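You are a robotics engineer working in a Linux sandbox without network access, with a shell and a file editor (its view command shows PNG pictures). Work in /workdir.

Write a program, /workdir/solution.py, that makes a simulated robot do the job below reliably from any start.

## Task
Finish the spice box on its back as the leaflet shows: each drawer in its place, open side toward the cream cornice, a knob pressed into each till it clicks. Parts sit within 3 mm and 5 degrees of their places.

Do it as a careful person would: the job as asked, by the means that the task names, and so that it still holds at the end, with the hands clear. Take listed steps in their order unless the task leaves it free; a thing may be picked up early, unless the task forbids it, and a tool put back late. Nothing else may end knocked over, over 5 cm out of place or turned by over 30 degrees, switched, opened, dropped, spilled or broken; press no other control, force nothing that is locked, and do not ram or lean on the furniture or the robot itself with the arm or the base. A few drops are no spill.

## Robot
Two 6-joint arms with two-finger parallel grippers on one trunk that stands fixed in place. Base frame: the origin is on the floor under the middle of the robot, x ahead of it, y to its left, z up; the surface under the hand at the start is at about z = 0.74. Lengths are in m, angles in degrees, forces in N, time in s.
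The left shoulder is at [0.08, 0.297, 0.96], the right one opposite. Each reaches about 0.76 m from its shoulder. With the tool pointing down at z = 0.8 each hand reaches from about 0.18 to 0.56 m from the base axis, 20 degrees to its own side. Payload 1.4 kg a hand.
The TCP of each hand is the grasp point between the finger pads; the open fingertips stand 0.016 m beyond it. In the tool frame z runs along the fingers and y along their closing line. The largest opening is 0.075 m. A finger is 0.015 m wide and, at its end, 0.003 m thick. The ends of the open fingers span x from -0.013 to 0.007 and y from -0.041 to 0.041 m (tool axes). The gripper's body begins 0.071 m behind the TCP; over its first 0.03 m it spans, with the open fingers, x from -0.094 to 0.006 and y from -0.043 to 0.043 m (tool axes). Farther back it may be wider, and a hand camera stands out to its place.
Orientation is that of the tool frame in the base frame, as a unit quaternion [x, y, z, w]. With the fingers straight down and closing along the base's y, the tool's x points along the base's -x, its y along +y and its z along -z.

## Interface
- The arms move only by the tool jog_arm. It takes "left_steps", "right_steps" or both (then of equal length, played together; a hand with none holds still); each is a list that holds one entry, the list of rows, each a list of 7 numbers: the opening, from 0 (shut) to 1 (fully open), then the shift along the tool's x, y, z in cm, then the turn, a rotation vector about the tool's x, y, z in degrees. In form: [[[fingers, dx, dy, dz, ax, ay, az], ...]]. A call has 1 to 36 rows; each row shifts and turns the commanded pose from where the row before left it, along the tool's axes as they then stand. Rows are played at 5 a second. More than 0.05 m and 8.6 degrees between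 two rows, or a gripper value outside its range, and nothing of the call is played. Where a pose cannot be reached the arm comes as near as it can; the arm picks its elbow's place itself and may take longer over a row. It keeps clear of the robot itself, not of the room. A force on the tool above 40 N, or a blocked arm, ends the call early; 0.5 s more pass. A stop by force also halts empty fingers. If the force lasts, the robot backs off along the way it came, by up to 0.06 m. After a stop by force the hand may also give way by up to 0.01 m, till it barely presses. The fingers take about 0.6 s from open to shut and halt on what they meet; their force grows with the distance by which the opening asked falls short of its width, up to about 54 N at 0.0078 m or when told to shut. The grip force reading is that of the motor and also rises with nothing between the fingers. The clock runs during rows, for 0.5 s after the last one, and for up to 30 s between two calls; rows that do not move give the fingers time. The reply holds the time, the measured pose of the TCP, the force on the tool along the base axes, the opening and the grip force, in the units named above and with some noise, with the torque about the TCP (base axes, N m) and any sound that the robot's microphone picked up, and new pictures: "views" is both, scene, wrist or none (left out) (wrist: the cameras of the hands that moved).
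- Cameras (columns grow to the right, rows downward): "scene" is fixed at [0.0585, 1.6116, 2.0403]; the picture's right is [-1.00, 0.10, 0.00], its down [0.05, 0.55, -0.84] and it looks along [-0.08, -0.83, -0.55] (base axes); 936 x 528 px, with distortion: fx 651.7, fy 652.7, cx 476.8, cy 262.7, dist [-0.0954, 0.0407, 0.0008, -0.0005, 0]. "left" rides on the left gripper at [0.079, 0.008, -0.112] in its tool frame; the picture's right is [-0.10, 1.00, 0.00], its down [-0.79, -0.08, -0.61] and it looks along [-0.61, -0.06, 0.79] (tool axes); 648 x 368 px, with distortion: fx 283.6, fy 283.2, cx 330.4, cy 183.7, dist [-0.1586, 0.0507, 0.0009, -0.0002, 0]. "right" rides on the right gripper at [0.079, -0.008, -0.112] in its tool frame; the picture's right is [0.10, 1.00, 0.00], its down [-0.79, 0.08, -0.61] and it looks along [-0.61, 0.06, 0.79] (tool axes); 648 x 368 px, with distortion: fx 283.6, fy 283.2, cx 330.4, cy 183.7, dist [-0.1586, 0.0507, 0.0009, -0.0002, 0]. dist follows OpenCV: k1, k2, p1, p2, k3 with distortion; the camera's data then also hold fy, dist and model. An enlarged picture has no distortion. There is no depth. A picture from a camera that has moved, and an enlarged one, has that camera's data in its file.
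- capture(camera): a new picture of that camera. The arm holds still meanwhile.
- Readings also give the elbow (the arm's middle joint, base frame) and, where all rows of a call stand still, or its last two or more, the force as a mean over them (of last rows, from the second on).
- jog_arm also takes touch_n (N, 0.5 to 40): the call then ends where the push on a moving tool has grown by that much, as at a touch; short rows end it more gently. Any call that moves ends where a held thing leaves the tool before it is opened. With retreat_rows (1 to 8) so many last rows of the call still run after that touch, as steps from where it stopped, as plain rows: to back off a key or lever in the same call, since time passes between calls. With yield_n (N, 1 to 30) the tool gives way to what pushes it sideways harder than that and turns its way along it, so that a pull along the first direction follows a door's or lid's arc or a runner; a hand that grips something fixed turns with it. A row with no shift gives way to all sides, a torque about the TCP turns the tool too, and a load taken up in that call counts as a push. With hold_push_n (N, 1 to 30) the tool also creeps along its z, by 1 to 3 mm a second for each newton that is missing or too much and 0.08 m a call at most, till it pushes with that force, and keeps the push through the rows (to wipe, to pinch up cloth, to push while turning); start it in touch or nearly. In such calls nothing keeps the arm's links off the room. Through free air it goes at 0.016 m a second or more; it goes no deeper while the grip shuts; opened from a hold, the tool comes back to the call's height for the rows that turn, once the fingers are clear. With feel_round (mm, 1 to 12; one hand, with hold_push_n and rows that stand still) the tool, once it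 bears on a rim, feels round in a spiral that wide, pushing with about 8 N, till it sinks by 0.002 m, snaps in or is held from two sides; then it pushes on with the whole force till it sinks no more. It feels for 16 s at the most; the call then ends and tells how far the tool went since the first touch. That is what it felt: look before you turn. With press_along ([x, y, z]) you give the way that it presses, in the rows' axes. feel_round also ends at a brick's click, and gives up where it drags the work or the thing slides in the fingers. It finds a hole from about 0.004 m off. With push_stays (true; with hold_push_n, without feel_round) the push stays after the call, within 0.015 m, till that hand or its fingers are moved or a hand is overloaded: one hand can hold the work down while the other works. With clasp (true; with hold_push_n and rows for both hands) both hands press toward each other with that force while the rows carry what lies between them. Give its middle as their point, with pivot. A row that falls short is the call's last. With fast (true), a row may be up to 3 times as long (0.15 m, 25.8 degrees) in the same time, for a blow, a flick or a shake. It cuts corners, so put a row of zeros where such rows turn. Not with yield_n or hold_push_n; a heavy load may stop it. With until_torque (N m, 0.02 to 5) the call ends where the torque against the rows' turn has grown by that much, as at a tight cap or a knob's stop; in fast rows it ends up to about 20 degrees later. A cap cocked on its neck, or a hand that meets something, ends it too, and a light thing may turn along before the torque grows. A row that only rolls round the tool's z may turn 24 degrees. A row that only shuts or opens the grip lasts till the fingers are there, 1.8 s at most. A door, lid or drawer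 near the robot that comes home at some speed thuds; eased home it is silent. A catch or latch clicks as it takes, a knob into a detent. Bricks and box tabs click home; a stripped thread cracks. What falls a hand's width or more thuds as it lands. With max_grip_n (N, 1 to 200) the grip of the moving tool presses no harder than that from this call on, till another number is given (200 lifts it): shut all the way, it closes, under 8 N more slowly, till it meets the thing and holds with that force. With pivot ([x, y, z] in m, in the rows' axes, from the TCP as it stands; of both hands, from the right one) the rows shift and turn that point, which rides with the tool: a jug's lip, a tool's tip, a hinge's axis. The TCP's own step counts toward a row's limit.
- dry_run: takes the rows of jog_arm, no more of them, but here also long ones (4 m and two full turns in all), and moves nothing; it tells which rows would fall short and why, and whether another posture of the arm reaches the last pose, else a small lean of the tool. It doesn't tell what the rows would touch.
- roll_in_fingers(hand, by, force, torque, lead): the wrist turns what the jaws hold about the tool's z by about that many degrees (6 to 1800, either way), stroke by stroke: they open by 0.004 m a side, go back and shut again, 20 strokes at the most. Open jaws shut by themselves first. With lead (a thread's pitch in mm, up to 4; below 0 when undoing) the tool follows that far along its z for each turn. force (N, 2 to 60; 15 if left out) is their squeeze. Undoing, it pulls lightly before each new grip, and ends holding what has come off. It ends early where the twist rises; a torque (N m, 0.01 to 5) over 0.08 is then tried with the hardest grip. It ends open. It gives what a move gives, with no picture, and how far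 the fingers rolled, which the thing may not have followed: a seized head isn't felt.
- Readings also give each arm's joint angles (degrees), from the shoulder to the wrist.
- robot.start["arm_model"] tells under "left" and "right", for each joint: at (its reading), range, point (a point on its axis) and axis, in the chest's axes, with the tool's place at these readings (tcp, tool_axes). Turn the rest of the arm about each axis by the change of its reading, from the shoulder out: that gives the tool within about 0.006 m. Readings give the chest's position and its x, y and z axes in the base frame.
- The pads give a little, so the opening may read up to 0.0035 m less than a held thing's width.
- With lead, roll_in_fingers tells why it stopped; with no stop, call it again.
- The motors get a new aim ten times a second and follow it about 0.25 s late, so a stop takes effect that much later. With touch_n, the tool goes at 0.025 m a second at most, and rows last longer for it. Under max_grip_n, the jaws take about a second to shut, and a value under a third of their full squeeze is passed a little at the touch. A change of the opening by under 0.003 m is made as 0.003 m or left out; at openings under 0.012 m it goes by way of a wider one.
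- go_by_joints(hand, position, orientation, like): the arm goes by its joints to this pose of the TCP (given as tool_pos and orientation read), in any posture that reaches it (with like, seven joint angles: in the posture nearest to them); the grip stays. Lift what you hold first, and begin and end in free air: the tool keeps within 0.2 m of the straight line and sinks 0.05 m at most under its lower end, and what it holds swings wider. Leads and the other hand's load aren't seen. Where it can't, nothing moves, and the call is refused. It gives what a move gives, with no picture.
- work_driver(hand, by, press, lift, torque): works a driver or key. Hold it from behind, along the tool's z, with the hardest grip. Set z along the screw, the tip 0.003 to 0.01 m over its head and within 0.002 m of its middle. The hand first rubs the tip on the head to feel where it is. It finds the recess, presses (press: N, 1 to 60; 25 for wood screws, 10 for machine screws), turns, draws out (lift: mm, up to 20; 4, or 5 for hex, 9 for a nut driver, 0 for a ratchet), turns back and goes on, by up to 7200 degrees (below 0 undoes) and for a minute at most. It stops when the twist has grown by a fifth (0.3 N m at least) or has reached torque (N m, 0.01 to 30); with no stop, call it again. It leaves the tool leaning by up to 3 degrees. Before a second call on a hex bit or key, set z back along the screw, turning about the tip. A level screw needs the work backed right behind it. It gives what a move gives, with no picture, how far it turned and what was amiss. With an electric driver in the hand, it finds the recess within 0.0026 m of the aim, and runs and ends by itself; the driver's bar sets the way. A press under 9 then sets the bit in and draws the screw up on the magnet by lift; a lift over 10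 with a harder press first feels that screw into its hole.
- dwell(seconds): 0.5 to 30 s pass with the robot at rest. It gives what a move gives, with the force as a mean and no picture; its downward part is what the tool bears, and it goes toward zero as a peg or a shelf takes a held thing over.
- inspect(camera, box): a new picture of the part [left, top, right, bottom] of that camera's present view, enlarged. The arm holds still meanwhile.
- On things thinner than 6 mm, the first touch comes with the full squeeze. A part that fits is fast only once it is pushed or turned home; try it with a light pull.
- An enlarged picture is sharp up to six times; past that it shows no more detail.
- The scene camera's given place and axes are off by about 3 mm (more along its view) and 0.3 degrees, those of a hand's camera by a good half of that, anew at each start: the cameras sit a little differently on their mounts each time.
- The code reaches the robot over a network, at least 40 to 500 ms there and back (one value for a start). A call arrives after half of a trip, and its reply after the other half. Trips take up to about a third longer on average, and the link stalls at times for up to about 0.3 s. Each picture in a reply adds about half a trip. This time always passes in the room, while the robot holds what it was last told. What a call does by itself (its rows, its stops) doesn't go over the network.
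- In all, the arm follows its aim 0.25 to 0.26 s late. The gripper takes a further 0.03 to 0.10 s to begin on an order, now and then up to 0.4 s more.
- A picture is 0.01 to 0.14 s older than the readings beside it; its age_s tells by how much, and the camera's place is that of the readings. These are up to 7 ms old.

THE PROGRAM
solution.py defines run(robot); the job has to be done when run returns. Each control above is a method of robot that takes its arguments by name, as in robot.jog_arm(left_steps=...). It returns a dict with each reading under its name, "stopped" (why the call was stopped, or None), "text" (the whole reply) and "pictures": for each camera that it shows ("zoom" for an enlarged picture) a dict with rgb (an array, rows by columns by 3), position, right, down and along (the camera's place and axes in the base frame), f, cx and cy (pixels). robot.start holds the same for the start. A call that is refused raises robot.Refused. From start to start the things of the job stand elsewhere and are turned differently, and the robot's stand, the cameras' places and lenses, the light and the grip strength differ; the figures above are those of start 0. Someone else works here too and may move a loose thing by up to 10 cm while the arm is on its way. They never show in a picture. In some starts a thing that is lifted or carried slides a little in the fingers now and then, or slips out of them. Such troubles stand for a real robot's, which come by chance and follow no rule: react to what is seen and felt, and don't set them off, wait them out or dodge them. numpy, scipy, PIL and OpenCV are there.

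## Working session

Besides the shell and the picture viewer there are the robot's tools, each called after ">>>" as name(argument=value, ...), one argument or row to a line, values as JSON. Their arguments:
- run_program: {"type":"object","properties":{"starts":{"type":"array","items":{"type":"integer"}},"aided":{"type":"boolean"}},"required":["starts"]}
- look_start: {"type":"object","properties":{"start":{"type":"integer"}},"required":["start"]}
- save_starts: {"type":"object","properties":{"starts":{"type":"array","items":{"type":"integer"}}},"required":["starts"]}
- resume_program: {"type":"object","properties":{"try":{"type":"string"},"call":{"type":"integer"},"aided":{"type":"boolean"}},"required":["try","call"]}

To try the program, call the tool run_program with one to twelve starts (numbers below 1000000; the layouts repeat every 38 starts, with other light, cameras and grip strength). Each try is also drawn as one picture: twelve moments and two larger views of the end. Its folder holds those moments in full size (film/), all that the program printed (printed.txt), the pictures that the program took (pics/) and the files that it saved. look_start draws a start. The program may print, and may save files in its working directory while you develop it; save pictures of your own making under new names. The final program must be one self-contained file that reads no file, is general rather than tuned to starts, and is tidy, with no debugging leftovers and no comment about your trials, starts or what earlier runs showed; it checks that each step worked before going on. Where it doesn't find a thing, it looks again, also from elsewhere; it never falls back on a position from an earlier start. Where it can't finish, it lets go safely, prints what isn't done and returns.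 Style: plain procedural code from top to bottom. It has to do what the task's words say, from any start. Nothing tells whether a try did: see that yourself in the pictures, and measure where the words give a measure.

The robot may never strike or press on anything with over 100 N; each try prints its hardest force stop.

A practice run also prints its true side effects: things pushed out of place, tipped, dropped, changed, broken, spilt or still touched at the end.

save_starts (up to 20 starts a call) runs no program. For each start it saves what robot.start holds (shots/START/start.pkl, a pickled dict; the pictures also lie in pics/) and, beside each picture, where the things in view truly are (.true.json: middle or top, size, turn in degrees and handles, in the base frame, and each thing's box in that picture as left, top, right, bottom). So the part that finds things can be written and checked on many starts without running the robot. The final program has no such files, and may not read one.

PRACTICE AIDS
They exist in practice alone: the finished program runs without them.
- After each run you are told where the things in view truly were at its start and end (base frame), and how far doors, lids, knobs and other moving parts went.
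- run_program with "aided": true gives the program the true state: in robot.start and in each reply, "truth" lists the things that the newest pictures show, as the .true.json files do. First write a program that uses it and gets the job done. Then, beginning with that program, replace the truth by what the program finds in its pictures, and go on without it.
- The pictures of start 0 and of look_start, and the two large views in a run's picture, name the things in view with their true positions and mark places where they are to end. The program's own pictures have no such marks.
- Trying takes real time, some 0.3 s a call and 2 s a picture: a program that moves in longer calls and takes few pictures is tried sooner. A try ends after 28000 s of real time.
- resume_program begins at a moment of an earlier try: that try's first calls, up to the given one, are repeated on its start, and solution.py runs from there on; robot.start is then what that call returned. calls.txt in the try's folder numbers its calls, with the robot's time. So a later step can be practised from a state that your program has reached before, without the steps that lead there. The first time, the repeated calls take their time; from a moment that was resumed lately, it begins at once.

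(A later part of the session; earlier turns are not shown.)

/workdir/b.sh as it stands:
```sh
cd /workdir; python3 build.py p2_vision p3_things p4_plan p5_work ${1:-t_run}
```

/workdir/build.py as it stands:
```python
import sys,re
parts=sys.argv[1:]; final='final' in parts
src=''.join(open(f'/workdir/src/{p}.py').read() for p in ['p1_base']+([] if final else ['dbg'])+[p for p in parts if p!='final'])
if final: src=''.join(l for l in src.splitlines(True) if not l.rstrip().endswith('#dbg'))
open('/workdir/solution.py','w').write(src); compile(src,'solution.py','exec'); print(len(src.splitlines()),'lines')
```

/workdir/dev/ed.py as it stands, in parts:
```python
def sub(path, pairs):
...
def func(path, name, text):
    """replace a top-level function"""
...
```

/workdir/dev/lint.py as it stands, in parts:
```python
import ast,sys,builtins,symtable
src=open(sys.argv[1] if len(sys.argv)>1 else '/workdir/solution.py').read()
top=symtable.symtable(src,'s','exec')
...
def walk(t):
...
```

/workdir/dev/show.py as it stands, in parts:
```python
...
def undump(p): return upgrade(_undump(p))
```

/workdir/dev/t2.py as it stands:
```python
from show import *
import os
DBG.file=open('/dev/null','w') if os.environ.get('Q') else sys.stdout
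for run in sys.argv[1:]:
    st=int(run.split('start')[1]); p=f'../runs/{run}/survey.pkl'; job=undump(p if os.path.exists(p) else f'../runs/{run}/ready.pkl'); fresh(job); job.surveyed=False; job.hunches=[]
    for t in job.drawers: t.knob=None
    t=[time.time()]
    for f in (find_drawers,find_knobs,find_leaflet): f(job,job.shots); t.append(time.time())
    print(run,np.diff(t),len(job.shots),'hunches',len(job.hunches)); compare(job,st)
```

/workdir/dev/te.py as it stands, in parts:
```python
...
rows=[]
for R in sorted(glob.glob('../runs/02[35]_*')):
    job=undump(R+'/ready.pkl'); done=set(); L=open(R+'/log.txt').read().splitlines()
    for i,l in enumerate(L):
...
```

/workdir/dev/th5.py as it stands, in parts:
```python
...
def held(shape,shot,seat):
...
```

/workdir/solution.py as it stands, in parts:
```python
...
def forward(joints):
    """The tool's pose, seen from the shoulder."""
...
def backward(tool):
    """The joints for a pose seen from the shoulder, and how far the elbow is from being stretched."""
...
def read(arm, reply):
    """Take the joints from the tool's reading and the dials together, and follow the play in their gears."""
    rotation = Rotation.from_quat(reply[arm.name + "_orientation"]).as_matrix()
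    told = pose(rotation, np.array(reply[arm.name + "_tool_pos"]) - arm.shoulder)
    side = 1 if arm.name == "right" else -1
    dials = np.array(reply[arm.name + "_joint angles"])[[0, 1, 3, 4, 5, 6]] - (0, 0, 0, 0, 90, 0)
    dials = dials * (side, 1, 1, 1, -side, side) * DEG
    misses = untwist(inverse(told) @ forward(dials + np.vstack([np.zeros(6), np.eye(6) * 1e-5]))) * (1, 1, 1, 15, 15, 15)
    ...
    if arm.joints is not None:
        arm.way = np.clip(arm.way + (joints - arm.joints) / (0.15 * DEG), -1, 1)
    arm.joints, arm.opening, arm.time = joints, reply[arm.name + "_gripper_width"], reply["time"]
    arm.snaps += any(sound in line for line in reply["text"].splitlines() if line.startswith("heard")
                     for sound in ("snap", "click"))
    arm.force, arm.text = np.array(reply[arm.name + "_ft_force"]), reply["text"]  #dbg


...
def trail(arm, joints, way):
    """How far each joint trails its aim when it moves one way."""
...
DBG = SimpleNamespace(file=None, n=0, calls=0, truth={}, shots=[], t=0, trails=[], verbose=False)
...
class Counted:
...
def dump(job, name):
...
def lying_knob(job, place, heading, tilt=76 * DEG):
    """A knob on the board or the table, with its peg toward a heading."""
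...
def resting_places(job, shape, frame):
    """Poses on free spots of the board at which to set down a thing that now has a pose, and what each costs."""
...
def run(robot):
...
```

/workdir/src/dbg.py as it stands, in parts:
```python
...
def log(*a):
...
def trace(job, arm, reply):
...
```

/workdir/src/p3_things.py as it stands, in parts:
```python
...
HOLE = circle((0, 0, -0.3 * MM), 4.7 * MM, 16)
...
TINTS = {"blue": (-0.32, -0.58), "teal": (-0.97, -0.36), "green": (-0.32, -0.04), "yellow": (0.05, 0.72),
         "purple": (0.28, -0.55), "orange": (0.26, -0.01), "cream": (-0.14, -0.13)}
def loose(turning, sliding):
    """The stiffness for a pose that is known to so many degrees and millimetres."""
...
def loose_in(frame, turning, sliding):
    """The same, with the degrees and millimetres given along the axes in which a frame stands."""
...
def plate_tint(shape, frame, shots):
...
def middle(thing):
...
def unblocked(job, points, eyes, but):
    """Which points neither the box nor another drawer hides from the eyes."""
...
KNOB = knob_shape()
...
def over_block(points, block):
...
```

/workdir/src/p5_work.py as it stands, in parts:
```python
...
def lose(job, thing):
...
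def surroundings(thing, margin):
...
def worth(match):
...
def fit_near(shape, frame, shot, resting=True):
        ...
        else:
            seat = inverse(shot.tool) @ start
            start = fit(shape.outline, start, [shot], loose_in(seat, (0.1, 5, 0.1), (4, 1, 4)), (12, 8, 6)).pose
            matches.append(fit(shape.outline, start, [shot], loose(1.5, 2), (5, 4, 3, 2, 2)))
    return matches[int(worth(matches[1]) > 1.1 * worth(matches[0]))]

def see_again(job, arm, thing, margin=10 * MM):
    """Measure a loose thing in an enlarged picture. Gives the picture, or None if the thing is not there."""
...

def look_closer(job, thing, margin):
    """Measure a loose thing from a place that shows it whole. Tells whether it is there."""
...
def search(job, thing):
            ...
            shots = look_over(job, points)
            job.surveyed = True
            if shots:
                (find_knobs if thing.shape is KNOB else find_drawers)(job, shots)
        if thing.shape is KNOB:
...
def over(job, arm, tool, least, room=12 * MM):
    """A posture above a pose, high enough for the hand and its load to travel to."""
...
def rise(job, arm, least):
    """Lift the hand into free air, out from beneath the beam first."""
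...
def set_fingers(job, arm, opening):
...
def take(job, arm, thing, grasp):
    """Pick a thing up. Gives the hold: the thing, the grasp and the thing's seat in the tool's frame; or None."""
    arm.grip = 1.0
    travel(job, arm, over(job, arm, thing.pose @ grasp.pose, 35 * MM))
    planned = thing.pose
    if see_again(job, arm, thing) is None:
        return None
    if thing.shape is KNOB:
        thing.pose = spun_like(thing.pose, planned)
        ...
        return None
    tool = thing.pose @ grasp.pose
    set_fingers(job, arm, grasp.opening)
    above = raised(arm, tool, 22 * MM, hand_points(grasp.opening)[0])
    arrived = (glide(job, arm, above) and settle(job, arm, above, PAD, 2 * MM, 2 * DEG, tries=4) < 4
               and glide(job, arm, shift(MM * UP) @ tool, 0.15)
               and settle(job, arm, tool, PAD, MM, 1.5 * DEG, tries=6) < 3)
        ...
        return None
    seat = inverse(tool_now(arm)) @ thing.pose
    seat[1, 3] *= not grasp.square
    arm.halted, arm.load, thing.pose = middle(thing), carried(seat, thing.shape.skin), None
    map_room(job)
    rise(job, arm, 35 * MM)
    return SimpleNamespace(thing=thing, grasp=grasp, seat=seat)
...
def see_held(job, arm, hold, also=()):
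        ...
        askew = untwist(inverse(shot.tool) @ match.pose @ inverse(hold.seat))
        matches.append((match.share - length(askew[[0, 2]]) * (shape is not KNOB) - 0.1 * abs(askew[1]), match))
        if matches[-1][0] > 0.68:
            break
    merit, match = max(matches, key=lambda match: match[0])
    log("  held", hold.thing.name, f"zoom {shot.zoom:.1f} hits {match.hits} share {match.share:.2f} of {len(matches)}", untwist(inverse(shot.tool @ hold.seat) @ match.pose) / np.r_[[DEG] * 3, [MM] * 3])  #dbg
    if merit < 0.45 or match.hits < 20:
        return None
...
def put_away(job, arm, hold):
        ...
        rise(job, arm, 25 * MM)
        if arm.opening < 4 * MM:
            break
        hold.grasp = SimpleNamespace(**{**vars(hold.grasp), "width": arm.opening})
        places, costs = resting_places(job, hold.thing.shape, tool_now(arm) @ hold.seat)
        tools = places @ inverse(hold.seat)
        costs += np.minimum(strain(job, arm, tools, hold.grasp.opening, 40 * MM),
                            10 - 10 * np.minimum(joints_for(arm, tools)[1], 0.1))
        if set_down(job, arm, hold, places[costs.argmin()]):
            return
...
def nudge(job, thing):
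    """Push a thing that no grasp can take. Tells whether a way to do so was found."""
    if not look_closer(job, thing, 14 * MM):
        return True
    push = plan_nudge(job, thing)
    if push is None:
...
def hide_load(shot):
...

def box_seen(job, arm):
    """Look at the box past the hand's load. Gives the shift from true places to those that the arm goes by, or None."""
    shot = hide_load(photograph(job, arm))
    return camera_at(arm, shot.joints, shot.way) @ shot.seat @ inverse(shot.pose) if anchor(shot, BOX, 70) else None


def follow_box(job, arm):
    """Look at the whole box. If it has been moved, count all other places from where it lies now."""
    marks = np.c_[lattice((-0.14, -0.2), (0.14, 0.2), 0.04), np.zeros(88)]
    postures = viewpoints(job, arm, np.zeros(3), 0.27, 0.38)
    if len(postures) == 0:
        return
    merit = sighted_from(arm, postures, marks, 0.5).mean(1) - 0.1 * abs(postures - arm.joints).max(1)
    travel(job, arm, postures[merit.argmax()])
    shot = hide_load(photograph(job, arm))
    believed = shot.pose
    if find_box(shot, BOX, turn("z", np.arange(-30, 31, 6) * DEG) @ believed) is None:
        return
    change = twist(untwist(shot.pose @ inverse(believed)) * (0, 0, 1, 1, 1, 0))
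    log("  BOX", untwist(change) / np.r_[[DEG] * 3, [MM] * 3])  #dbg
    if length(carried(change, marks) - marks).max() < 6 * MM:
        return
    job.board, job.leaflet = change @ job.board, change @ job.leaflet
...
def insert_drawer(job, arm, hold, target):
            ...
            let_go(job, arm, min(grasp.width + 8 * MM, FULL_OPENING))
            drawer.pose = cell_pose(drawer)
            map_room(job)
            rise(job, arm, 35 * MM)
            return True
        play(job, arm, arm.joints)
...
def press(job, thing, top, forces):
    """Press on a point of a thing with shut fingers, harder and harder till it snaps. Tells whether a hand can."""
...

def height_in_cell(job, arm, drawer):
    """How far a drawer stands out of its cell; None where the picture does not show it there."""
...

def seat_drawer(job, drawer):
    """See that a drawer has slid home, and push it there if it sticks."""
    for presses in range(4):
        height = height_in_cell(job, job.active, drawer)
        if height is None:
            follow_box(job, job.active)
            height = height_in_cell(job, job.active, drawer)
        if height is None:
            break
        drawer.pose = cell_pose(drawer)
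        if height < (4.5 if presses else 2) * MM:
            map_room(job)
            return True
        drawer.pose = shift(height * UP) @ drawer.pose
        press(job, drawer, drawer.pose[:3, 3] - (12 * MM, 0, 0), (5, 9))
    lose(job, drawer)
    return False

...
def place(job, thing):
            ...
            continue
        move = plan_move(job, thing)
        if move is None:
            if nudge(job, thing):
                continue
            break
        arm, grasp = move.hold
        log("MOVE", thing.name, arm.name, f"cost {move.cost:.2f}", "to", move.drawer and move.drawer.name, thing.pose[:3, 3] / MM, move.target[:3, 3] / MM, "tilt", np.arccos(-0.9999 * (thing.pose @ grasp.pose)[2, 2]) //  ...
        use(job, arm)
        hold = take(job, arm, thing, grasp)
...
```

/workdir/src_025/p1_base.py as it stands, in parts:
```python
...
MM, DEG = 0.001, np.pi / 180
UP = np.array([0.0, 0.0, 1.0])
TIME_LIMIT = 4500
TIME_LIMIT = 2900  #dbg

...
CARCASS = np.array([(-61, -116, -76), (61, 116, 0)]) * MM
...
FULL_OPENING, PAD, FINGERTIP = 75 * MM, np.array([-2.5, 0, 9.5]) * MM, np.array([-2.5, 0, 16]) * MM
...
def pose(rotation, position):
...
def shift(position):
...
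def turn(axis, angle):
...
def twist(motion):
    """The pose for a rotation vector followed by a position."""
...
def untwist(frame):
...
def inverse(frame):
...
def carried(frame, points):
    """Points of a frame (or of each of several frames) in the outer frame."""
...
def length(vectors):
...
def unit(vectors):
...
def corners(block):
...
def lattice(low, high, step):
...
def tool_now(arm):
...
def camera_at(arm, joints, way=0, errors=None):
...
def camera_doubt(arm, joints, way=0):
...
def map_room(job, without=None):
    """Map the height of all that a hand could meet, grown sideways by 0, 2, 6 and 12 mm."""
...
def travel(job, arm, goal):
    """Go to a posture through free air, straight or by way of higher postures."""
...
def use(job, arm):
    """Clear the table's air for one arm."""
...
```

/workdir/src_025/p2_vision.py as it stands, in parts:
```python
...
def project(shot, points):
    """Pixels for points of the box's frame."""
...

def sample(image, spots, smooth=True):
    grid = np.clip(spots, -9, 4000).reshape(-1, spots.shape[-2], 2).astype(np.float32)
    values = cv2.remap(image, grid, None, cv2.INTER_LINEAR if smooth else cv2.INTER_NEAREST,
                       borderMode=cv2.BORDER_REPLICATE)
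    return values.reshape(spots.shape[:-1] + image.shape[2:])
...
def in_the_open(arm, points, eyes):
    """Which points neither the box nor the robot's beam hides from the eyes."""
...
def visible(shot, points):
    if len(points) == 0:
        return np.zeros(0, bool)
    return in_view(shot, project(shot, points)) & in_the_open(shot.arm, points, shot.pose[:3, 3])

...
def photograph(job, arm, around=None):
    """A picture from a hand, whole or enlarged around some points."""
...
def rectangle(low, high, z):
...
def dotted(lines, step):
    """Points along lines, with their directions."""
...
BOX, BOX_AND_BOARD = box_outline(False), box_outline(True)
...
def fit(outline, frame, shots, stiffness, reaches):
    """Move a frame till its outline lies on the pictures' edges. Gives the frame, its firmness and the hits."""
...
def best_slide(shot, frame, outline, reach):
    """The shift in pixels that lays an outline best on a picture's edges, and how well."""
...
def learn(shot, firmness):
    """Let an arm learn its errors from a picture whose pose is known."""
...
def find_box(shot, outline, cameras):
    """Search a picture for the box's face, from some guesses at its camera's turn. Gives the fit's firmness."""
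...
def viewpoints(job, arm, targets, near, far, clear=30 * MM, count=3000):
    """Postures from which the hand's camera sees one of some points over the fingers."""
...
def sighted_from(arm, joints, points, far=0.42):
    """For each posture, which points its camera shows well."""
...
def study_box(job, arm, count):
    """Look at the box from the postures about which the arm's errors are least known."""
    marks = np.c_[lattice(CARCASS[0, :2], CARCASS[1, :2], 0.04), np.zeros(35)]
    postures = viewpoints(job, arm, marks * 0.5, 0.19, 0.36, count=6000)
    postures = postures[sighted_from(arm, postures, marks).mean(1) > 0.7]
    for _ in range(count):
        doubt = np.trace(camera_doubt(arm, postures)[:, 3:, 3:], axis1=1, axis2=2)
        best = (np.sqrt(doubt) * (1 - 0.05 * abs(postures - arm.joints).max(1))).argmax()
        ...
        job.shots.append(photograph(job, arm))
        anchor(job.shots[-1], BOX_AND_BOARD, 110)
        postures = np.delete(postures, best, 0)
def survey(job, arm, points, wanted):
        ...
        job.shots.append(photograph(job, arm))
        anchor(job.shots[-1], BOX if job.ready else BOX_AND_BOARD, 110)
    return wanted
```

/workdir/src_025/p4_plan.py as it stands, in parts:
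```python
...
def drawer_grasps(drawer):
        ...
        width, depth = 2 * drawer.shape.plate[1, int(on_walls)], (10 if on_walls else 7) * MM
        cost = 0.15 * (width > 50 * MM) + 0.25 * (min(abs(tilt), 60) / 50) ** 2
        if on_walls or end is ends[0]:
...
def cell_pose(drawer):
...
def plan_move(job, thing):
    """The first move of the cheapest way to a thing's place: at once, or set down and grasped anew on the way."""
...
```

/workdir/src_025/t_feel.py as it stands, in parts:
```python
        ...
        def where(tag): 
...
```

```bash
cd /workdir/dev; python3 - <<'E'
from ed import *
sub('p1_base',[('TIME_LIMIT = 2900  #dbg','TIME_LIMIT = 2400  #dbg')])
sub('p2_vision',[('''def sample(image, spots, smooth=True):
''','''def sample(image, spots, smooth=True):
    if spots.size == 0:
        return np.zeros(spots.shape[:-1] + image.shape[2:], image.dtype)
'''),
('''    if len(points) == 0:
        return np.zeros(0, bool)
    return in_view''','''    return in_view'''),
('anchor(job.shots[-1], BOX_AND_BOARD, 110)','anchor(job, job.shots[-1], BOX_AND_BOARD, 110)'),
('anchor(job.shots[-1], BOX if','anchor(job, job.shots[-1], BOX if'),
('''    marks = np.c_[lattice(CARCASS[0, :2], CARCASS[1, :2], 0.04), np.zeros(35)]
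''','''    marks = lattice(*CARCASS * (1, 1, 0), 0.04)
'''),
('''    for _ in range(count):
        doubt = np.trace''','''    for _ in range(min(count, len(postures))):
        doubt = np.trace'''),
])
func('p2_vision','anchor','''
def move_box(job, change):
    """Count all other places from where the box lies since it has been pushed."""
    log("  BOX MOVED", untwist(change) / np.r_[[DEG] * 3, [MM] * 3])  #dbg
    job.board, job.leaflet = change @ job.board, change @ job.leaflet
    job.hunches = [change @ hunch for hunch in job.hunches]
    for thing in job.drawers + job.knobs:
        if thing.pose is not None and not over_block(middle(thing), CARCASS):
            thing.pose = change @ thing.pose
    for shot in job.shots:
        shot.pose = change @ shot.pose
    for arm in job.arms:
        arm.root, arm.body = change @ arm.root, change @ arm.body
        arm.sights = [(joints, way, change @ seen, weight) for joints, way, seen, weight in arm.sights]
    map_room(job)


def box_match(shot, outline, doubt):
    blur = 3 * np.sqrt(np.trace(doubt[3:, 3:])) / length(shot.pose[:3, 3]) * shot.focus[0] / shot.grain
    frame = np.eye(4)
    if blur > 5:
        slide = best_slide(shot, frame, outline, min(blur, 36))[0] / shot.focus[0]
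        frame = shot.pose @ twist([-slide[1], slide[0], 0, 0, 0, 0]) @ inverse(shot.pose)
    return fit(outline, frame, [shot], np.linalg.inv(doubt) / 4, (5, 4, 3, 2, 2) if blur > 5 else (3, 2, 2))


def anchor(job, shot, outline, least):
    """Correct a picture's pose by the box's edges, where at least so many of their points are found."""
    doubt = camera_doubt(shot.arm, shot.joints, shot.way)
    match = box_match(shot, outline, doubt)
    if job.ready and match.share < 0.75:
        pushed = box_match(shot, outline, doubt + np.diag([0, 0, 2 * DEG, 3 * MM, 3 * MM, 0]) ** 2)
        match = pushed if pushed.hits > 1.1 * match.hits else match
    log("  anchor", shot.arm.name, f"hits {match.hits} share {match.share:.2f}", untwist(match.pose) / np.r_[[DEG] * 3, [MM] * 3])  #dbg
    if match.hits < least or match.share < 0.5:
        return False
    camera, move = inverse(match.pose) @ shot.pose, untwist(inverse(match.pose)) * (0, 0, 1, 1, 1, 0)
    if job.ready and (length(move[3:]) > 2.5 * MM or abs(move[2]) > 1.5 * DEG):
        move_box(job, twist(move))
    shot.pose = camera
    learn(shot, match.firmness)
    return True
''')
func('p5_work','box_seen','''
def box_seen(job, arm):
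    """Look at the box past the hand's load. Gives the shift from true places to those that the arm goes by, or None."""
    shot = hide_load(photograph(job, arm))
    if not anchor(job, shot, BOX, 70):
        return None
    return camera_at(arm, shot.joints, shot.way) @ shot.seat @ inverse(shot.pose)
''')
func('p5_work','follow_box','''
def follow_box(job, arm):
    """Look at the whole box, to find it again if it has been moved."""
    marks = lattice((-0.14, -0.2, 0), (0.14, 0.2, 0), 0.04)
    postures = viewpoints(job, arm, np.zeros(3), 0.27, 0.38)
    if len(postures) == 0:
        return
    merit = sighted_from(arm, postures, marks, 0.5).mean(1) - 0.1 * abs(postures - arm.joints).max(1)
    travel(job, arm, postures[merit.argmax()])
    shot = hide_load(photograph(job, arm))
    believed = shot.pose
    if find_box(shot, BOX, turn("z", np.arange(-30, 31, 6) * DEG) @ believed) is not None:
        change = twist(untwist(shot.pose @ inverse(believed)) * (0, 0, 1, 1, 1, 0))
        if length(carried(change, marks) - marks).max() > 5 * MM:
            move_box(job, change)
''')
func('p5_work','look_closer','''
def face(job, thing, arms):
    """Bring the camera of one of some arms to where it shows a thing whole. Tells whether one can."""
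    points, options = surroundings(thing, 3 * MM), []
    points = points[points[:, 2] > middle(thing)[2]]
    for arm in arms:
        postures = viewpoints(job, arm, middle(thing), 0.16, 0.34)
        eyes = camera_at(arm, postures)[:, None, :3, 3]
        shown = (sighted_from(arm, postures, points) & unblocked(job, points, eyes, thing)).mean(1)
        gain = 3 * shown + unit(eyes[:, 0] - middle(thing))[:, 2] - 2 * length(eyes[:, 0] - middle(thing))
        options += [(gain.max() + 0.4 * (arm is job.active), arm, postures[gain.argmax()])] if len(gain) else []
    if options:
        _, arm, posture = max(options, key=lambda option: option[0])
        use(job, arm)
        travel(job, arm, posture)
    return bool(options)


def look_closer(job, thing, margin):
    """Measure a loose thing from a place that shows it whole. Tells whether it is there."""
    if not face(job, thing, job.arms):
        lose(job, thing)
        return False
    return see_again(job, job.active, thing, margin) is not None
''')
func('p5_work','height_in_cell','''
def front_in_cell(job, arm, drawer):
    """How far a drawer's front stands out of its cell; None where the pictures from here do not show it there."""
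    drift = box_seen(job, arm)
    if drift is None:
        return None
    cell, plate = drift @ cell_pose(drawer), drawer.shape.plate
    shot = photograph(job, arm, carried(cell, corners(plate * (1.2, 1.2, -3))))
    outline = np.vstack([dotted(rectangle(*plate, 0), 3 * MM), HOLE])
    matches = [fit(lambda eye: outline, shift(height * MM * UP) @ cell, [shot], loose(0.5, (0.5, 0.5, 2)), (4, 3, 2))
               for height in range(0, 61, 3)]
    match = max(matches, key=lambda match: match.hits - 300 * match.pose[2, 3])
    points = lattice(*plate * (0.8, 0.8, 0), 6 * MM)
    points = carried(match.pose, points[length(points) > 8 * MM])
    shades = np.log(sample(shot.tone, project(shot, points)).mean(-1) + 0.01)[visible(shot, points)]
    unlike = length(plate_tint(drawer.shape, match.pose, [shot]) - TINTS[drawer.name])
    log("  in cell", f"share {match.share:.2f} {match.hits} even {shades.std():.2f} unlike {unlike:.2f}", (inverse(cell) @ match.pose)[:3, 3] / MM)  #dbg
    plain = match.share > 0.45 and len(shades) > 20 and unlike + 2 * shades.std() < 0.48
    return (inverse(cell) @ match.pose)[2, 3] if plain else None


def height_in_cell(job, drawer):
    """Look for a drawer in its cell: from here, from a better place, and once the box is found anew."""
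    arm, front = job.active, carried(cell_pose(drawer), corners(drawer.shape.plate * (1, 1, 0)))
    set_fingers(job, arm, FULL_OPENING)
    drawer.pose = shift(30 * MM * UP) @ cell_pose(drawer)
    map_room(job)
    for look in range(0 if sighted_from(arm, arm.joints[None], front).all() else 1, 3):
        if look == 2:
            follow_box(job, job.active)
        if look == 0 or face(job, drawer, job.arms):
            height = front_in_cell(job, job.active, drawer)
            if height is not None:
                return height
    return None
''')
func('p5_work','seat_drawer','''
def seat_drawer(job, drawer):
    """See that a drawer has slid home, and push it there if it sticks."""
    for presses in range(4):
        height = height_in_cell(job, drawer)
        if height is None:
            break
        home = height < (4.5 if presses else 2) * MM
        drawer.pose = shift(height * (not home) * UP) @ cell_pose(drawer)
        map_room(job)
        if home:
            return True
        press(job, drawer, drawer.pose[:3, 3] - (12 * MM, 0, 0), (5, 9))
    drawer.pose = None
    map_room(job)
    return False
''')
sub('p5_work',[('''            drawer.pose = cell_pose(drawer)
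            map_room(job)
            rise(job, arm, 35 * MM)
''','''            drawer.pose, drawer.last_seen = cell_pose(drawer), cell[:3, 3]
            map_room(job)
            rise(job, arm, 35 * MM)
'''),
('''    arm.grip = 1.0
    travel(job, arm, over(job, arm, thing.pose @ grasp.pose, 35 * MM))
    planned = thing.pose
    if see_again(job, arm, thing) is None:
        return None
''','''    arm.grip, planned = 1.0, thing.pose
    posture = over(job, arm, planned @ grasp.pose, 35 * MM)
    hidden = in_the_open(arm, carried(planned, thing.shape.skin), camera_at(arm, posture)[:3, 3]).mean() < 0.6
    if not (hidden and face(job, thing, [arm])):
        travel(job, arm, posture)
    if see_again(job, arm, thing) is None:
        return None
'''),
('''    tool = thing.pose @ grasp.pose
    set_fingers(job, arm, grasp.opening)
''','''    tool = thing.pose @ grasp.pose
    set_fingers(job, arm, grasp.opening)
    if hidden:
        travel(job, arm, over(job, arm, tool, 35 * MM))
'''),
('''    seat = inverse(tool_now(arm)) @ thing.pose
    seat[1, 3] *= not grasp.square
''','''    seat = inverse(tool_now(arm)) @ thing.pose
    seat[1, 3] *= not grasp.square
    if thing.shape is not KNOB:
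        seat = twist(untwist(seat @ grasp.pose) * (0, 1, 0, 1, 0, 1)) @ inverse(grasp.pose)
'''),
('''            seat = inverse(shot.tool) @ start
            start = fit(shape.outline, start, [shot], loose_in(seat, (0.1, 5, 0.1), (4, 1, 4)), (12, 8, 6)).pose
            matches.append(fit(shape.outline, start, [shot], loose(1.5, 2), (5, 4, 3, 2, 2)))
''','''            seat, eye = inverse(shot.tool) @ start, carried(inverse(start), shot.pose[:3, 3])
            give = 1 if len(shape.outline(eye)) > len(shape.front(eye)) else 0.05
            start = fit(shape.outline, start, [shot], loose_in(seat, (0.1, 5 * give, 0.1), (4, 1, 4)), (12, 8, 6)).pose
            matches.append(fit(shape.outline, start, [shot], loose(1.5 * give, 2), (5, 4, 3, 2, 2)))
'''),
('''        matches.append((match.share - length(askew[[0, 2]]) * (shape is not KNOB) - 0.1 * abs(askew[1]), match))
        if matches[-1][0] > 0.68:
            break
    merit, match = max(matches, key=lambda match: match[0])
''','''        oddness = 2 * length(askew[[0, 2]]) * (shape is not KNOB) + 0.4 * abs(askew[1])
        matches.append((worth(match) * (1 - oddness), match))
        if pivot == 0 and match.share > 0.68 and abs(askew[1]) < 4 * DEG:
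            break
    _, match = max(matches, key=lambda match: match[0])
'''),
('if merit < 0.45 or match.hits < 20:','if match.share < 0.45 or match.hits < 20:'),
('''        move = plan_move(job, thing)
        if move is None:
            if nudge(job, thing):
                continue
            break
''','''        move = plan_move(job, thing)
        if move is None and look_closer(job, thing, 14 * MM):
            move = plan_move(job, thing)
        if move is None:
            if thing.pose is None or nudge(job, thing):
                continue
            break
'''),
('''    if not look_closer(job, thing, 14 * MM):
        return True
    push = plan_nudge''','''    push = plan_nudge'''),
])
sub('p4_plan',[('cost = 0.15 * (width > 50 * MM) + 0.25 * (min(abs(tilt), 60) / 50) ** 2','cost = 0.15 * (width > 50 * MM) + 0.25 * (min(abs(tilt), 60) / 50) ** 2 + 0.15 * (tilt < -20)')])
E
cd ..; bash b.sh p6_run; python3 dev/lint.py | grep -v -E "unused local|shadow"; cd dev; (Q=1 python3 t2.py 025_start0 025_start5 025_start7 023_start13 > /tmp/t2a.txt 2>&1 &) ; Q=1 python3 t2.py 025_start18 025_start19 025_start4 023_start2; cat /tmp/t2a.txt
```

```text
2264 lines
unused globals {'run', 'undump'}
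long 341 121
long 515 150
long 1171 121
long 1935 121
long 2015 121
025_start18 [17.82  9.38  1.98] 33 hunches 0
 blue:0.8 1 [ 2.11  0.    0.   -0.82]   teal:0.5 0 [1.57 0.   0.   0.  ]   green:0.7 -0 [ 1.12 -1.47 -1.06  0.  ]   yellow:1.2 31 [ 0.   -0.1  -1.74 -0.15] ? t90 purple:0.5 1 [0.81 0.  ] ?  orange:0.7 -0 [ 0.   -1.34] ?  cream:1.1 1 [0.26 0.  ] ? 
[ 0.7   0.61 -0.1 ] 326 75;[ 0.15 -0.01 -0.83] 213 77;[-0.08  0.92 -1.44] 145 76;[ 0.27  0.4  -0.47] 147 76;[-0.62 -0.02  0.31] 88 75;[ 0.33  0.73 -1.86] 153 73;[0.11 0.09 0.08] 210 69;
025_start19 [19.67 15.65  1.77] 34 hunches 0
 blue:2.1 0 [ 0.    0.   -0.9  -2.23] ?  teal:0.1 -1 [ 1.59  0.   -0.41 -0.99]   green:0.5 -0 [ 0.8  -0.53  0.   -0.69] ? yellow LOST
 purple:0.6 -0 [0.92 0.  ]   orange:0.2 -0 [ 0.   -0.09] ?  cream:0.5 -1 [ 0. -1.] ? 
[ 0.2  -0.11 -0.34] 145 76;[-0.68  0.3  -0.53] 214 76;[-1.17  0.04  1.14] 215 74;[204.55 165.39   0.36] 65 77;[0.09 1.06 2.99] 214 76;[  0.93  -2.8  -10.03] 168 23;[-0.5   0.26 -1.01] 212 75;
025_start4 [18.07 11.33  1.67] 33 hunches 0
 blue:1.3 89 [ 0.   -1.52 -0.4   0.  ] ?  teal:0.9 0 [ 0.08  0.   -0.64 -1.17] ?  green:0.7 -1 [ 0.97  0.    0.   -0.52]   yellow:0.6 -0 [ 0.   -0.19 -0.9  -0.9 ] ?  purple:0.6 -0 [ 0.   -3.45] ?  orange:1.0 0 [ 0.83 -0.13]   cream:0.6 0 [0. 0.] ? 
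[-0.08  0.64 -0.47] 146 75;[0.05 0.45 0.03] 146 76;[-0.32 -0.11 -0.55] 215 69;[-0.58 -0.01  0.19] 213 78;[ 138.04 -119.01   -0.37] 68 76;[-0.09 -0.18 -0.26] 146 79;[5.62 5.31 5.28] 26 147;
023_start2 [19.8   9.11  2.08] 33 hunches 0
 blue:0.5 -0 [ 0.72  0.   -1.18 -0.63] ?  teal:0.5 1 [ 1.62  0.    0.   -0.78]   green:0.4 0 [ 0.42  0.   -1.13 -1.17] ?  yellow:0.3 -0 [ 0.   -1.53 -0.45  0.  ] ?  purple:0.4 -1 [0.84 0.  ] ?  orange:0.7 0 [0.68 0.  ] ?  cream:0.7 178 [0. 0.] ? t8
[-0.82  1.69 -5.8 ] 231 43;[ 0.29 -0.23 -0.35] 147 77;[-0.26 -0.06  0.05] 146 73;[-0.33 -0.25 -0.55] 146 73;[ 0.17 -0.33  0.05] 146 77;[ 1.15 -1.72 -0.22] 147 75;[0.39 0.54 0.38] 336 179;
```

```bash
cd /workdir; cat /tmp/t2a.txt; grep -h -E "found|spot" runs/025_start19/log.txt | cut -c1-150; grep -c found runs/025_*/log.txt
```

```text
025_start0 [18.33  9.16  2.06] 33 hunches 0
 blue:0.5 -1 [0.9 0.  0.  0. ] ?  teal:1.0 0 [ 0.   -0.58 -2.47 -0.78] ?  green:0.7 -0 [ 1.97 -0.28 -0.58 -0.74]   yellow:1.8 0 [ 0.   -1.15 -1.97 -0.24] ?  purple:0.8 -0 [ 0.   -0.51] ?  orange:2.3 -1 [ 0.  -0.6] ? t11 cream:0.8 0 [ 0.47 -0.46]  
[-0.21 -0.12 -0.7 ] 147 75;[ 0.11  0.7  -0.93] 214 77;[-0.43  0.26 -0.49] 214 76;[0.42 0.12 0.45] 148 75;[ 1.22 -1.84 -0.52] 146 78;[-0.49  0.13 -0.35] 213 76;[ 1.46  0.08 -0.84] 81 76;
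025_start5 [19.34 15.62  1.82] 32 hunches 0
 blue:0.1 0 [ 1.45  0.   -0.51 -0.26]   teal:1.0 -1 [ 0.   -1.43 -1.77 -0.55] ?  green:0.6 -0 [ 0.99  0.    0.   -1.3 ]   yellow:1.0 -130 [ 0.    0.   -0.95 -1.91] ? t90purple LOST
 orange:1.3 -1 [1.55 0.  ]   cream:0.5 -1 [ 0.41 -0.33] ? 
[-0.68 -0.14 -0.61] 147 77;[-0.36 -0.44 -0.04] 214 75;[ 0.29 -0.6  -0.06] 147 75;[0.05 0.23 1.15] 212 76;[ 0.46 -0.38  0.47] 212 76;[-0.2   0.02  0.82] 147 73;[ 0.23  0.19 -0.34] 149 75;
025_start7 [19.23 13.42  1.86] 32 hunches 0
 blue:0.6 0 [ 0.53  0.   -0.27 -3.02] ?  teal:1.3 -1 [ 1.89  0.    0.   -1.09]   green:1.3 -0 [ 0.   -1.62 -1.36  0.  ] ?  yellow:2.7 -0 [ 0.96  0.   -0.45  0.  ]   purple:0.2 0 [ 0.85 -0.98]   orange:1.0 1 [ 0.   -1.28] ?  cream:1.6 1 [ 0.   -0.33] ? 
[0.14 0.26 0.04] 213 77;[-0.12 -0.17 -0.77] 148 75;[-0.45 -0.07 -0.14] 147 76;[-0.19  0.02  0.01] 146 79;[-0.49 -0.45 -0.24] 59 94;[-0.39  0.38 -0.49] 147 76;[-1.29  1.61 -1.8 ] 192 48;
023_start13 [18.61 11.07  1.7 ] 32 hunches 0
 blue:2.2 -0 [ 0.39 -1.74 -0.71 -0.27] ?  teal:0.6 0 [ 0.42  0.   -0.48  0.  ] ?  green:2.0 -5 [ 1.13 -1.43 -0.32  0.  ]  t17 yellow:0.5 -0 [ 1.74 -0.74  0.    0.  ]   purple:1.1 1 [ 0.9  -0.27]   orange:0.4 1 [ 0.3  -0.76]   cream:1.8 114 [0.99 0.  ]  t90
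[-0.19 -0.16 -0.11] 214 77;[ 1.48  0.65 -0.72] 149 75;[ 0.44 -0.46 -0.35] 213 76;[-0.51 -0.17 -0.21] 146 78;[-0.28  0.01 -0.82] 214 76;[ 1.05 -1.69 -1.44] 213 75;[239.63  16.16  -0.24] 220 69;
[74]   found orange 0.72 [-59.98 182.24 -40.98] tint [ 0.25 -0.01]
[74]   found purple 0.67 [-150.52 -212.12  -41.04] tint [ 0.28 -0.54]
[74]   found green 0.62 [  19.2  -188.21  -40.63] tint [-0.34 -0.07]
[74]   found teal 0.57 [ 67.99 297.93 -40.89] tint [-1.01 -0.36]
[74]   found blue 0.54 [   6.07 -363.9   -39.67] tint [-0.29 -0.55]
[74]   found cream 0.50 [-36.36 383.87 -40.25] tint [-0.13 -0.12]
[74]    spot [-118.   -8.  -66.] 0.165 0.63 393 [-117.15  -12.51  -65.19] [-0.26 -0.94  0.24]
[74]    spot [ 90. 158. -66.] 0.157 0.57 383 [ 92.96 156.29 -63.23] [ 0.91 -0.31  0.29]
[74]    spot [-150. -278.  -66.] 0.156 0.43 148 [-151.71 -280.65  -68.75] [0.37 0.01 0.93]
[74]    spot [-180.    0.  -66.] 0.152 0.70 329 [-179.8     0.55  -65.32] [0.54 0.81 0.24]
[74]    spot [-110. -320.  -66.] 0.151 0.50 331 [-112.28 -319.96  -61.86] [-0.71  0.66  0.24]
[74]    spot [120. 344. -66.] 0.138 0.51 289 [122.09 339.74 -65.59] [ 0.18 -0.95  0.26]
[74]    spot [ 102. -162.  -66.] 0.134 0.61 415 [ 107.12 -163.46  -64.63] [ 0.95 -0.21  0.23]
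[74]    spot [-146.  150.  -66.] 0.071 0.24 160 [-152.88  146.62  -71.43] [ 0.18 -0.97  0.14]
[74]    spot [-144.  100.  -66.] 0.068 0.24 120 [-151.22   97.43  -70.01] [ 0.39 -0.69  0.61]
[74]    spot [-146. -152.  -66.] 0.064 0.29 128 [-151.63 -159.62  -70.6 ] [-0.3  -0.38 -0.88]
runs/025_start0/log.txt:8
runs/025_start18/log.txt:7
runs/025_start19/log.txt:6
runs/025_start24/log.txt:7
runs/025_start3/log.txt:8
runs/025_start4/log.txt:7
runs/025_start5/log.txt:8
runs/025_start7/log.txt:8
```

```bash
cd /workdir/dev; cat > fuzz.py <<'E'
import sys,os,pickle,glob,traceback,time
sys.path.insert(0,'/workdir')
import numpy as np, cv2
from scipy.spatial.transform import Rotation
import solution as S
from show import undump,load_shot
from types import SimpleNamespace as NS
seed=int(sys.argv[1]); run='../runs/'+sys.argv[2]; P=float(sys.argv[3]); rng=np.random.default_rng(seed); MM,DEG=S.MM,S.DEG
os.makedirs('/tmp/fz',exist_ok=True)
S.DBG.file=open(f'/tmp/fz/log{seed}.txt','w'); S.keep=lambda *a:None; S.dump=lambda *a:None; S.TIME_LIMIT=1e9
seen=set(); mon=sys.monitoring; mon.use_tool_id(3,'c')
def line(code,n):
    if code.co_filename.endswith('solution.py'): seen.add(n)
    return mon.DISABLE
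mon.register_callback(3,mon.events.LINE,line); mon.set_events(3,mon.events.LINE)
job=undump(run+'/ready.pkl'); pics=[s.rgb for s in job.shots]; job.shots=[]
class Refused(Exception): pass
class Robot:
    Refused=Refused
    def __init__(s):
        s.q={a.name:a.joints.copy() for a in job.arms}; s.cmd={a.name:S.forward(a.aim) for a in job.arms}; s.w={a.name:0.075 for a in job.arms}; s.t=0; s.width=None; s.held={a.name:None for a in job.arms}
    def reply(s,stopped=None,text=''):
        r=dict(time=s.t,stopped=stopped,text=text,pictures={})
        for a in job.arms:
            T=S.forward(s.q[a.name]); side=1 if a.name=='right' else -1; d=s.q[a.name]/DEG*(side,1,1,1,-side,side)+(0,0,0,0,90,0)
            r.update({a.name+'_tool_pos':(T[:3,3]+a.shoulder).tolist(),a.name+'_orientation':Rotation.from_matrix(T[:3,:3]).as_quat().tolist(),a.name+'_joint angles':[d[0],d[1],0,*d[2:]],a.name+'_gripper_width':s.w[a.name],a.name+'_ft_force':[0,0,0]})
        return r
    def jog_arm(s,**k):
        (key,(rows,)),=k.items(); n=key[:-6]; a=[a for a in job.arms if a.name==n][0]
        assert 1<=len(rows)<=36
        R=np.array(rows); assert np.isfinite(R).all()
        if (np.linalg.norm(R[:,1:4],axis=1)>5).any() or (np.linalg.norm(R[:,4:],axis=1)>8.6).any(): print('REFUSED'); raise Refused()
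        if rng.random()<P/60: raise Refused()
        stuck=rng.random()<P/6; stop=None
        for r in R:
            s.cmd[n]=s.cmd[n]@S.twist(np.r_[r[4:]*DEG,r[1:4]*0.01]); aim=S.backward(s.cmd[n])[0]; s.t+=0.2
            lo,hi=S.trail(a,s.q[n],-1),S.trail(a,s.q[n],1); e=aim-s.q[n]
            if not stuck: s.q[n]=s.q[n]+np.where(e>hi,e-hi,np.where(e<lo,e-lo,0.008*e))
        g=R[-1,0]*0.075; text=''
        if g==0 and s.w[n]>0.02 and s.held[n] is None and s.width is not None:
            s.held[n]=s.width-0.001 if rng.random()>P/2 else None; s.width=None
        if s.held[n] is not None and g>s.held[n]: s.held[n]=None
        if s.held[n] is not None and rng.random()<P/25: s.held[n]=None; stop='the held thing left the tool'
        s.w[n]=s.held[n] or g
        if g==0 and s.held[n] is None and rng.random()<0.2: text='heard: snap'
        if rng.random()<P/60: stop='force'
        return s.reply(stop,text)
    def go_by_joints(s,hand,position,orientation):
        a=[a for a in job.arms if a.name==hand][0]
        if rng.random()<P/3: raise Refused()
        s.cmd[hand]=S.pose(Rotation.from_quat(orientation).as_matrix(),np.array(position)-a.shoulder); return s.reply()
    def pic(s,n,box=None):
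        a=[a for a in job.arms if a.name==n][0]; T=S.forward(s.q[n])@a.mount; L=a.lens
        p=dict(rgb=pics[rng.integers(len(pics))],position=T[:3,3]+a.shoulder+a.lens_bias,right=T[:3,0],down=T[:3,1],along=T[:3,2],f=L.focus[0],cx=L.centre[0],cy=L.centre[1])
        if box is None: p.update(fy=L.focus[1],dist=L.dist)
        else:
            assert 0<=box[0]<box[2]<=648 and 0<=box[1]<box[3]<=368,box
            z=648/(box[2]-box[0]); p.update(f=p['f']*z,cx=(p['cx']-box[0])*z,cy=(p['cy']-box[1])*z)
        return p
    def capture(s,camera): return dict(pictures={camera:s.pic(camera)})
    def inspect(s,camera,box): return dict(pictures={'zoom':s.pic(camera,box)})
rb=Robot(); job.robot=S.Counted.__new__(S.Counted); job.robot.r=rb; job.robot.Refused=Refused
fit0,take0,photo0=S.fit,S.take,S.photograph; state=NS(bad=False,moved=False)
def photograph(*a,**k):
    state.bad=rng.random()<P; state.moved=rng.random()<P/3; return photo0(*a,**k)
def fit(outline,frame,shots,stiffness,reaches):
    m=fit0(outline,frame,shots,stiffness,reaches[:1])
    if m.hits==0 and not m.firmness.any(): return m
    m.pose=frame@S.twist(rng.normal(size=6)*np.r_[[0.03*DEG]*3,[0.1*MM]*3])
    if state.moved and outline is S.BOX: m.pose=m.pose@S.shift((0.003,0.002,0))
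    m.share=0.2 if state.bad else rng.uniform(0.62,0.95); m.hits=int(m.share*(330 if outline in(S.BOX,S.BOX_AND_BOARD) else 110)); return m
def take(job,arm,thing,grasp):
    rb.width=grasp.width; r=take0(job,arm,thing,grasp); rb.width=None; return r
S.fit,S.take,S.photograph=fit,take,photograph
slid0=S.slid; S.slid=lambda sh,f,*a,**k:(slid0(sh,f,*a,**k),f)[1]
bs0=S.best_slide; S.best_slide=lambda *a:(bs0(*a)[0]*0,0)
fb0=S.find_box
def find_box(shot,outline,cameras):
    keep=shot.pose; r=fb0(shot,outline,cameras[::4]); shot.pose=S.shift((0.008*(rng.random()<0.5),0,0))@keep; return r
S.find_box=find_box
js0=S.judge_sides
def judge(job,d,shots):
    p,v=d.pose,d.votes.copy(); js0(job,d,shots); d.pose=p; d.votes=v; d.votes[0]+=0.7; d.votes[1:]-=0.4
S.judge_sides=judge
fc0=S.front_in_cell
def fc(*a):
    fc0(*a); return None if state.bad else 0.01 if rng.random()<P else 0.0
S.front_in_cell=fc
fd0,fk0=S.find_drawers,S.find_knobs
def spot(shape):
    if shape is S.KNOB:
        pl=S.resting_places(job,shape,np.eye(4))[0]; p=pl[rng.integers(len(pl))]
        u=rng.random()
        if u<0.12: p=S.shift(p[:3,3])@S.turn('x',np.pi)
        elif u<0.25 and any(d.done for d in job.drawers): p=S.lying_knob(job,(0.0,0.03,0),1.0)
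        return p
    f=[np.eye(4),S.turn('y',np.pi/2),S.turn('x',np.pi/2),S.turn('x',np.pi)][rng.integers(4)]
    pl=S.resting_places(job,shape,f)[0]; p=pl[-1-rng.integers(600)]
    return S.shift((p[0,3],p[1,3],-0.006))@S.UPSIDE_DOWN if rng.random()<0.2 else p
def fd(job,shots):
    lost=[d for d in job.drawers if d.pose is None]
    if rng.random()<0.1: fd0(job,shots)
    for d in lost:
        d.pose=spot(d.shape) if rng.random()>P else None; d.votes=np.zeros(len(d.shape.sides))
def fk(job,shots):
    lost=[d for d in job.knobs if d.pose is None]
    if rng.random()<0.2: fk0(job,shots)
    job.hunches=[spot(S.KNOB) for _ in range(2)]
    for d in lost: d.pose=spot(S.KNOB) if rng.random()>2*P else None
S.find_drawers,S.find_knobs=fd,fk
vp0=S.viewpoints; S.viewpoints=lambda *a,**k:vp0(*a,**k)[:0 if rng.random()<P/3 else None]
pm0=S.plan_move; rg=S.rough_grasps; S.rough_grasps=lambda j,f,c:rg(j,f,3000)
skip=NS(n=0)
def pm(job,thing):
    if rng.random()<P/3: skip.n=2
    skip.n-=1
    return None if skip.n>=0 else pm0(job,thing)
S.plan_move=pm
S.get_ready=lambda robot:job; S.Counted=lambda r:r
for t in job.drawers+job.knobs:
    if t.pose is None: t.votes=np.zeros(4)
try: S.run(rb)
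except Exception: traceback.print_exc()
pickle.dump(seen,open(f'/tmp/fz/cov{seed}.pkl','wb')); print('seed',seed,'done',S.DBG.calls)
E
cat > cov.py <<'E'
import glob,pickle,ast
seen=set().union(*[pickle.load(open(f,'rb')) for f in glob.glob('/tmp/fz/cov*.pkl')])
src=open('/workdir/solution.py').read(); L=src.splitlines()
for f in ast.parse(src).body:
    if isinstance(f,ast.FunctionDef):
        st=[n.lineno for n in ast.walk(f) if isinstance(n,ast.stmt) and n is not f and not(isinstance(n,ast.Expr) and isinstance(n.value,ast.Constant))]
        miss=[n for n in st if n not in seen]
        if len(miss)==len(st): print('never',f.name)
        else:
            for n in miss: print(f.name,n,L[n-1].strip()[:100])
E
python3 -V; (timeout 560 python3 fuzz.py 1 025_start0 0.15 > /tmp/f1.txt 2>&1 &); time timeout 560 python3 fuzz.py 2 025_start7 0.25 2>&1 | tail -n 20; tail -n 20 /tmp/f1.txt
```

```text
Python 3.13.15
  File "/workdir/solution.py", line 2258, in run
    do_all(job, job.drawers)
    ~~~~~~^^^^^^^^^^^^^^^^^^
  File "/workdir/solution.py", line 2245, in do_all
    thing.done = place(job, thing)
                 ~~~~~^^^^^^^^^^^^
  File "/workdir/solution.py", line 2167, in place
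    if overdue(job) or thing.pose is None and not search(job, thing):
                                                  ~~~~~~^^^^^^^^^^^^
  File "/workdir/solution.py", line 1651, in search
    (find_knobs if thing.shape is KNOB else find_drawers)(job, shots)
    ~~~~~~~~~~~~~~~~~~~~~~~~~~~~~~~~~~~~~~~~~~~~~~~~~~~~~^^^^^^^^^^^^
  File "/workdir/dev/fuzz.py", line 104, in fd
    d.pose=spot(d.shape) if rng.random()>P else None; d.votes=np.zeros(len(d.shape.sides))
           ~~~~^^^^^^^^^
  File "/workdir/dev/fuzz.py", line 98, in spot
    pl=S.resting_places(job,shape,f)[0]; p=pl[-1-rng.integers(600)]
                                           ~~^^^^^^^^^^^^^^^^^^^^^^
IndexError: index -282 is out of bounds for axis 0 with size 0
seed 2 done 122
  File "/workdir/solution.py", line 2258, in run
    do_all(job, job.drawers)
    ~~~~~~^^^^^^^^^^^^^^^^^^
  File "/workdir/solution.py", line 2245, in do_all
    thing.done = place(job, thing)
                 ~~~~~^^^^^^^^^^^^
  File "/workdir/solution.py", line 2167, in place
    if overdue(job) or thing.pose is None and not search(job, thing):
                                                  ~~~~~~^^^^^^^^^^^^
  File "/workdir/solution.py", line 1651, in search
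    (find_knobs if thing.shape is KNOB else find_drawers)(job, shots)
    ~~~~~~~~~~~~~~~~~~~~~~~~~~~~~~~~~~~~~~~~~~~~~~~~~~~~~^^^^^^^^^^^^
  File "/workdir/dev/fuzz.py", line 104, in fd
    d.pose=spot(d.shape) if rng.random()>P else None; d.votes=np.zeros(len(d.shape.sides))
           ~~~~^^^^^^^^^
  File "/workdir/dev/fuzz.py", line 98, in spot
    pl=S.resting_places(job,shape,f)[0]; p=pl[-1-rng.integers(600)]
                                           ~~^^^^^^^^^^^^^^^^^^^^^^
IndexError: index -424 is out of bounds for axis 0 with size 0
seed 1 done 138
real	0m14.522s
user	0m14.150s
sys	0m0.422s
```

```bash
cd /workdir/dev; python3 - <<'E'
from ed import *
sub('p5_work',[('''        if arm.opening < 4 * MM:
            break
        hold.grasp = SimpleNamespace(**{**vars(hold.grasp), "width": arm.opening})
        places, costs = resting_places(job, hold.thing.shape, tool_now(arm) @ hold.seat)
''','''        places, costs = resting_places(job, hold.thing.shape, tool_now(arm) @ hold.seat)
        if arm.opening < 4 * MM or len(places) == 0:
            break
        hold.grasp = SimpleNamespace(**{**vars(hold.grasp), "width": arm.opening})
'''),
('''            job.surveyed = True
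            if shots:''','''            job.surveyed = True
            map_room(job)
            if shots:''')])
E
cd ..; bash b.sh p6_run; cd dev; rm /tmp/fz/*; (timeout 560 python3 fuzz.py 1 025_start0 0.15 > /tmp/f1.txt 2>&1 &); time timeout 560 python3 fuzz.py 2 025_start7 0.25 2>&1 | tail -n 20; tail -n 20 /tmp/f1.txt
```

```text
2265 lines
1640 2538.599999999882 354 MB 271 s cpu
seed 2 done 1640
Not done: the cream drawer has no knob.
973 1545.6000000002143 356 MB 110 s cpu
seed 1 done 973
real	4m27.700s
user	4m29.054s
sys	0m2.535s
```

```bash
cd /workdir/dev; (for s in 3 5; do timeout 280 python3 fuzz.py $s 025_start19 0.2; done > /tmp/f1.txt 2>&1 &); for s in 4; do timeout 500 python3 fuzz.py $s 025_start4 0.3 2>&1 | tail -n 20; done; tail -n 20 /tmp/f1.txt; python3 cov.py
```

```text
Not done: the orange drawer has no knob.
1760 2672.5999999997603 381 MB 365 s cpu
seed 4 done 1760
Not done: the orange drawer has no knob.
998 1530.800000000211 266 MB 195 s cpu
seed 3 done 998
never new_arm
travel 493 return False
never keep
never dump
never box_outline
never find_trunk
never meet_box
never study_box
drawer_shape 917 half = 32 if wide else 23
drawer_shape 918 plate = np.array([(-23, -half, -12), (23, half, 0)]) * MM
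drawer_shape 919 body = np.array([(-22.9, 0.1 - half, -69.3), (22.9, half - 0.1, -12)]) * MM
drawer_shape 921 def wires(block):
drawer_shape 924 block = np.array([(*plate[0, :2], -70 * MM), plate[1]])
drawer_shape 925 outer = dotted(wires(plate) + [line for line in wires(body) if min(line[0][2], line[1][2]) < plate[0
drawer_shape 926 facing = 1 * (outer[:, :3] > block[1] - MM) - (outer[:, :3] < block[0] + MM)
drawer_shape 928 def outline(eye):
drawer_shape 932 def front(eye):
drawer_shape 936 return SimpleNamespace(plate=plate, block=block, outline=outline, front=front, solids=[corners(block
drawer_shape 922 return [(a, b) for a, b in itertools.combinations(corners(block), 2) if (a != b).sum() == 1]
never board_tint
knob_shape 1144 profile = np.array([(7, 0), (6.1, 5.5), (4.6, 9.6), (2.9, 10.5), (-2.9, 10.5), (-4, 9.8), (-7.3, 5.7
knob_shape 1146 levels = np.arange(6.85, -24.5, -0.4) * MM
knob_shape 1147 radii = np.interp(-levels, -profile[:, 0], profile[:, 1])
knob_shape 1148 slopes = np.diff(profile[:, 1]) / np.diff(profile[:, 0])
knob_shape 1149 slopes = slopes[np.searchsorted(-profile[:, 0], -levels) - 1][1::2]
knob_shape 1150 rims = np.vstack([circle((0, 0, z), radius, int(4 * radius / MM) + 8) for z, radius in profile[1:]])
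knob_shape 1152 def outline(eye):
knob_shape 1169 solids = [np.vstack([circle((0, 0, z), radius, 12)[:, :3] for z, radius in part])
knob_shape 1171 return SimpleNamespace(outline=outline, solids=solids, skin=np.vstack(solids)[::2], middle=np.array(
never find_leaflet
take 1742 travel(job, arm, over(job, arm, tool, 35 * MM))
set_down 1818 return False
set_down 1814 job.hunches.insert(0, lying_knob(job, carried(target, thing.shape.middle), 0))
set_down 1815 return False
insert_drawer 1966 return False
insert_drawer 1972 log("  no entry", costs, carried(hand, PAD) / MM)  #dbg
insert_drawer 1973 return False
insert_drawer 1980 return False
insert_knob 2121 return False
place 2172 if seat_knob(job, thing, drawer_under(job, thing)):
place 2174 continue
place 2173 return True
never get_ready
run 2255 print("Nothing is done: the spice box was not found.")
run 2256 return
```

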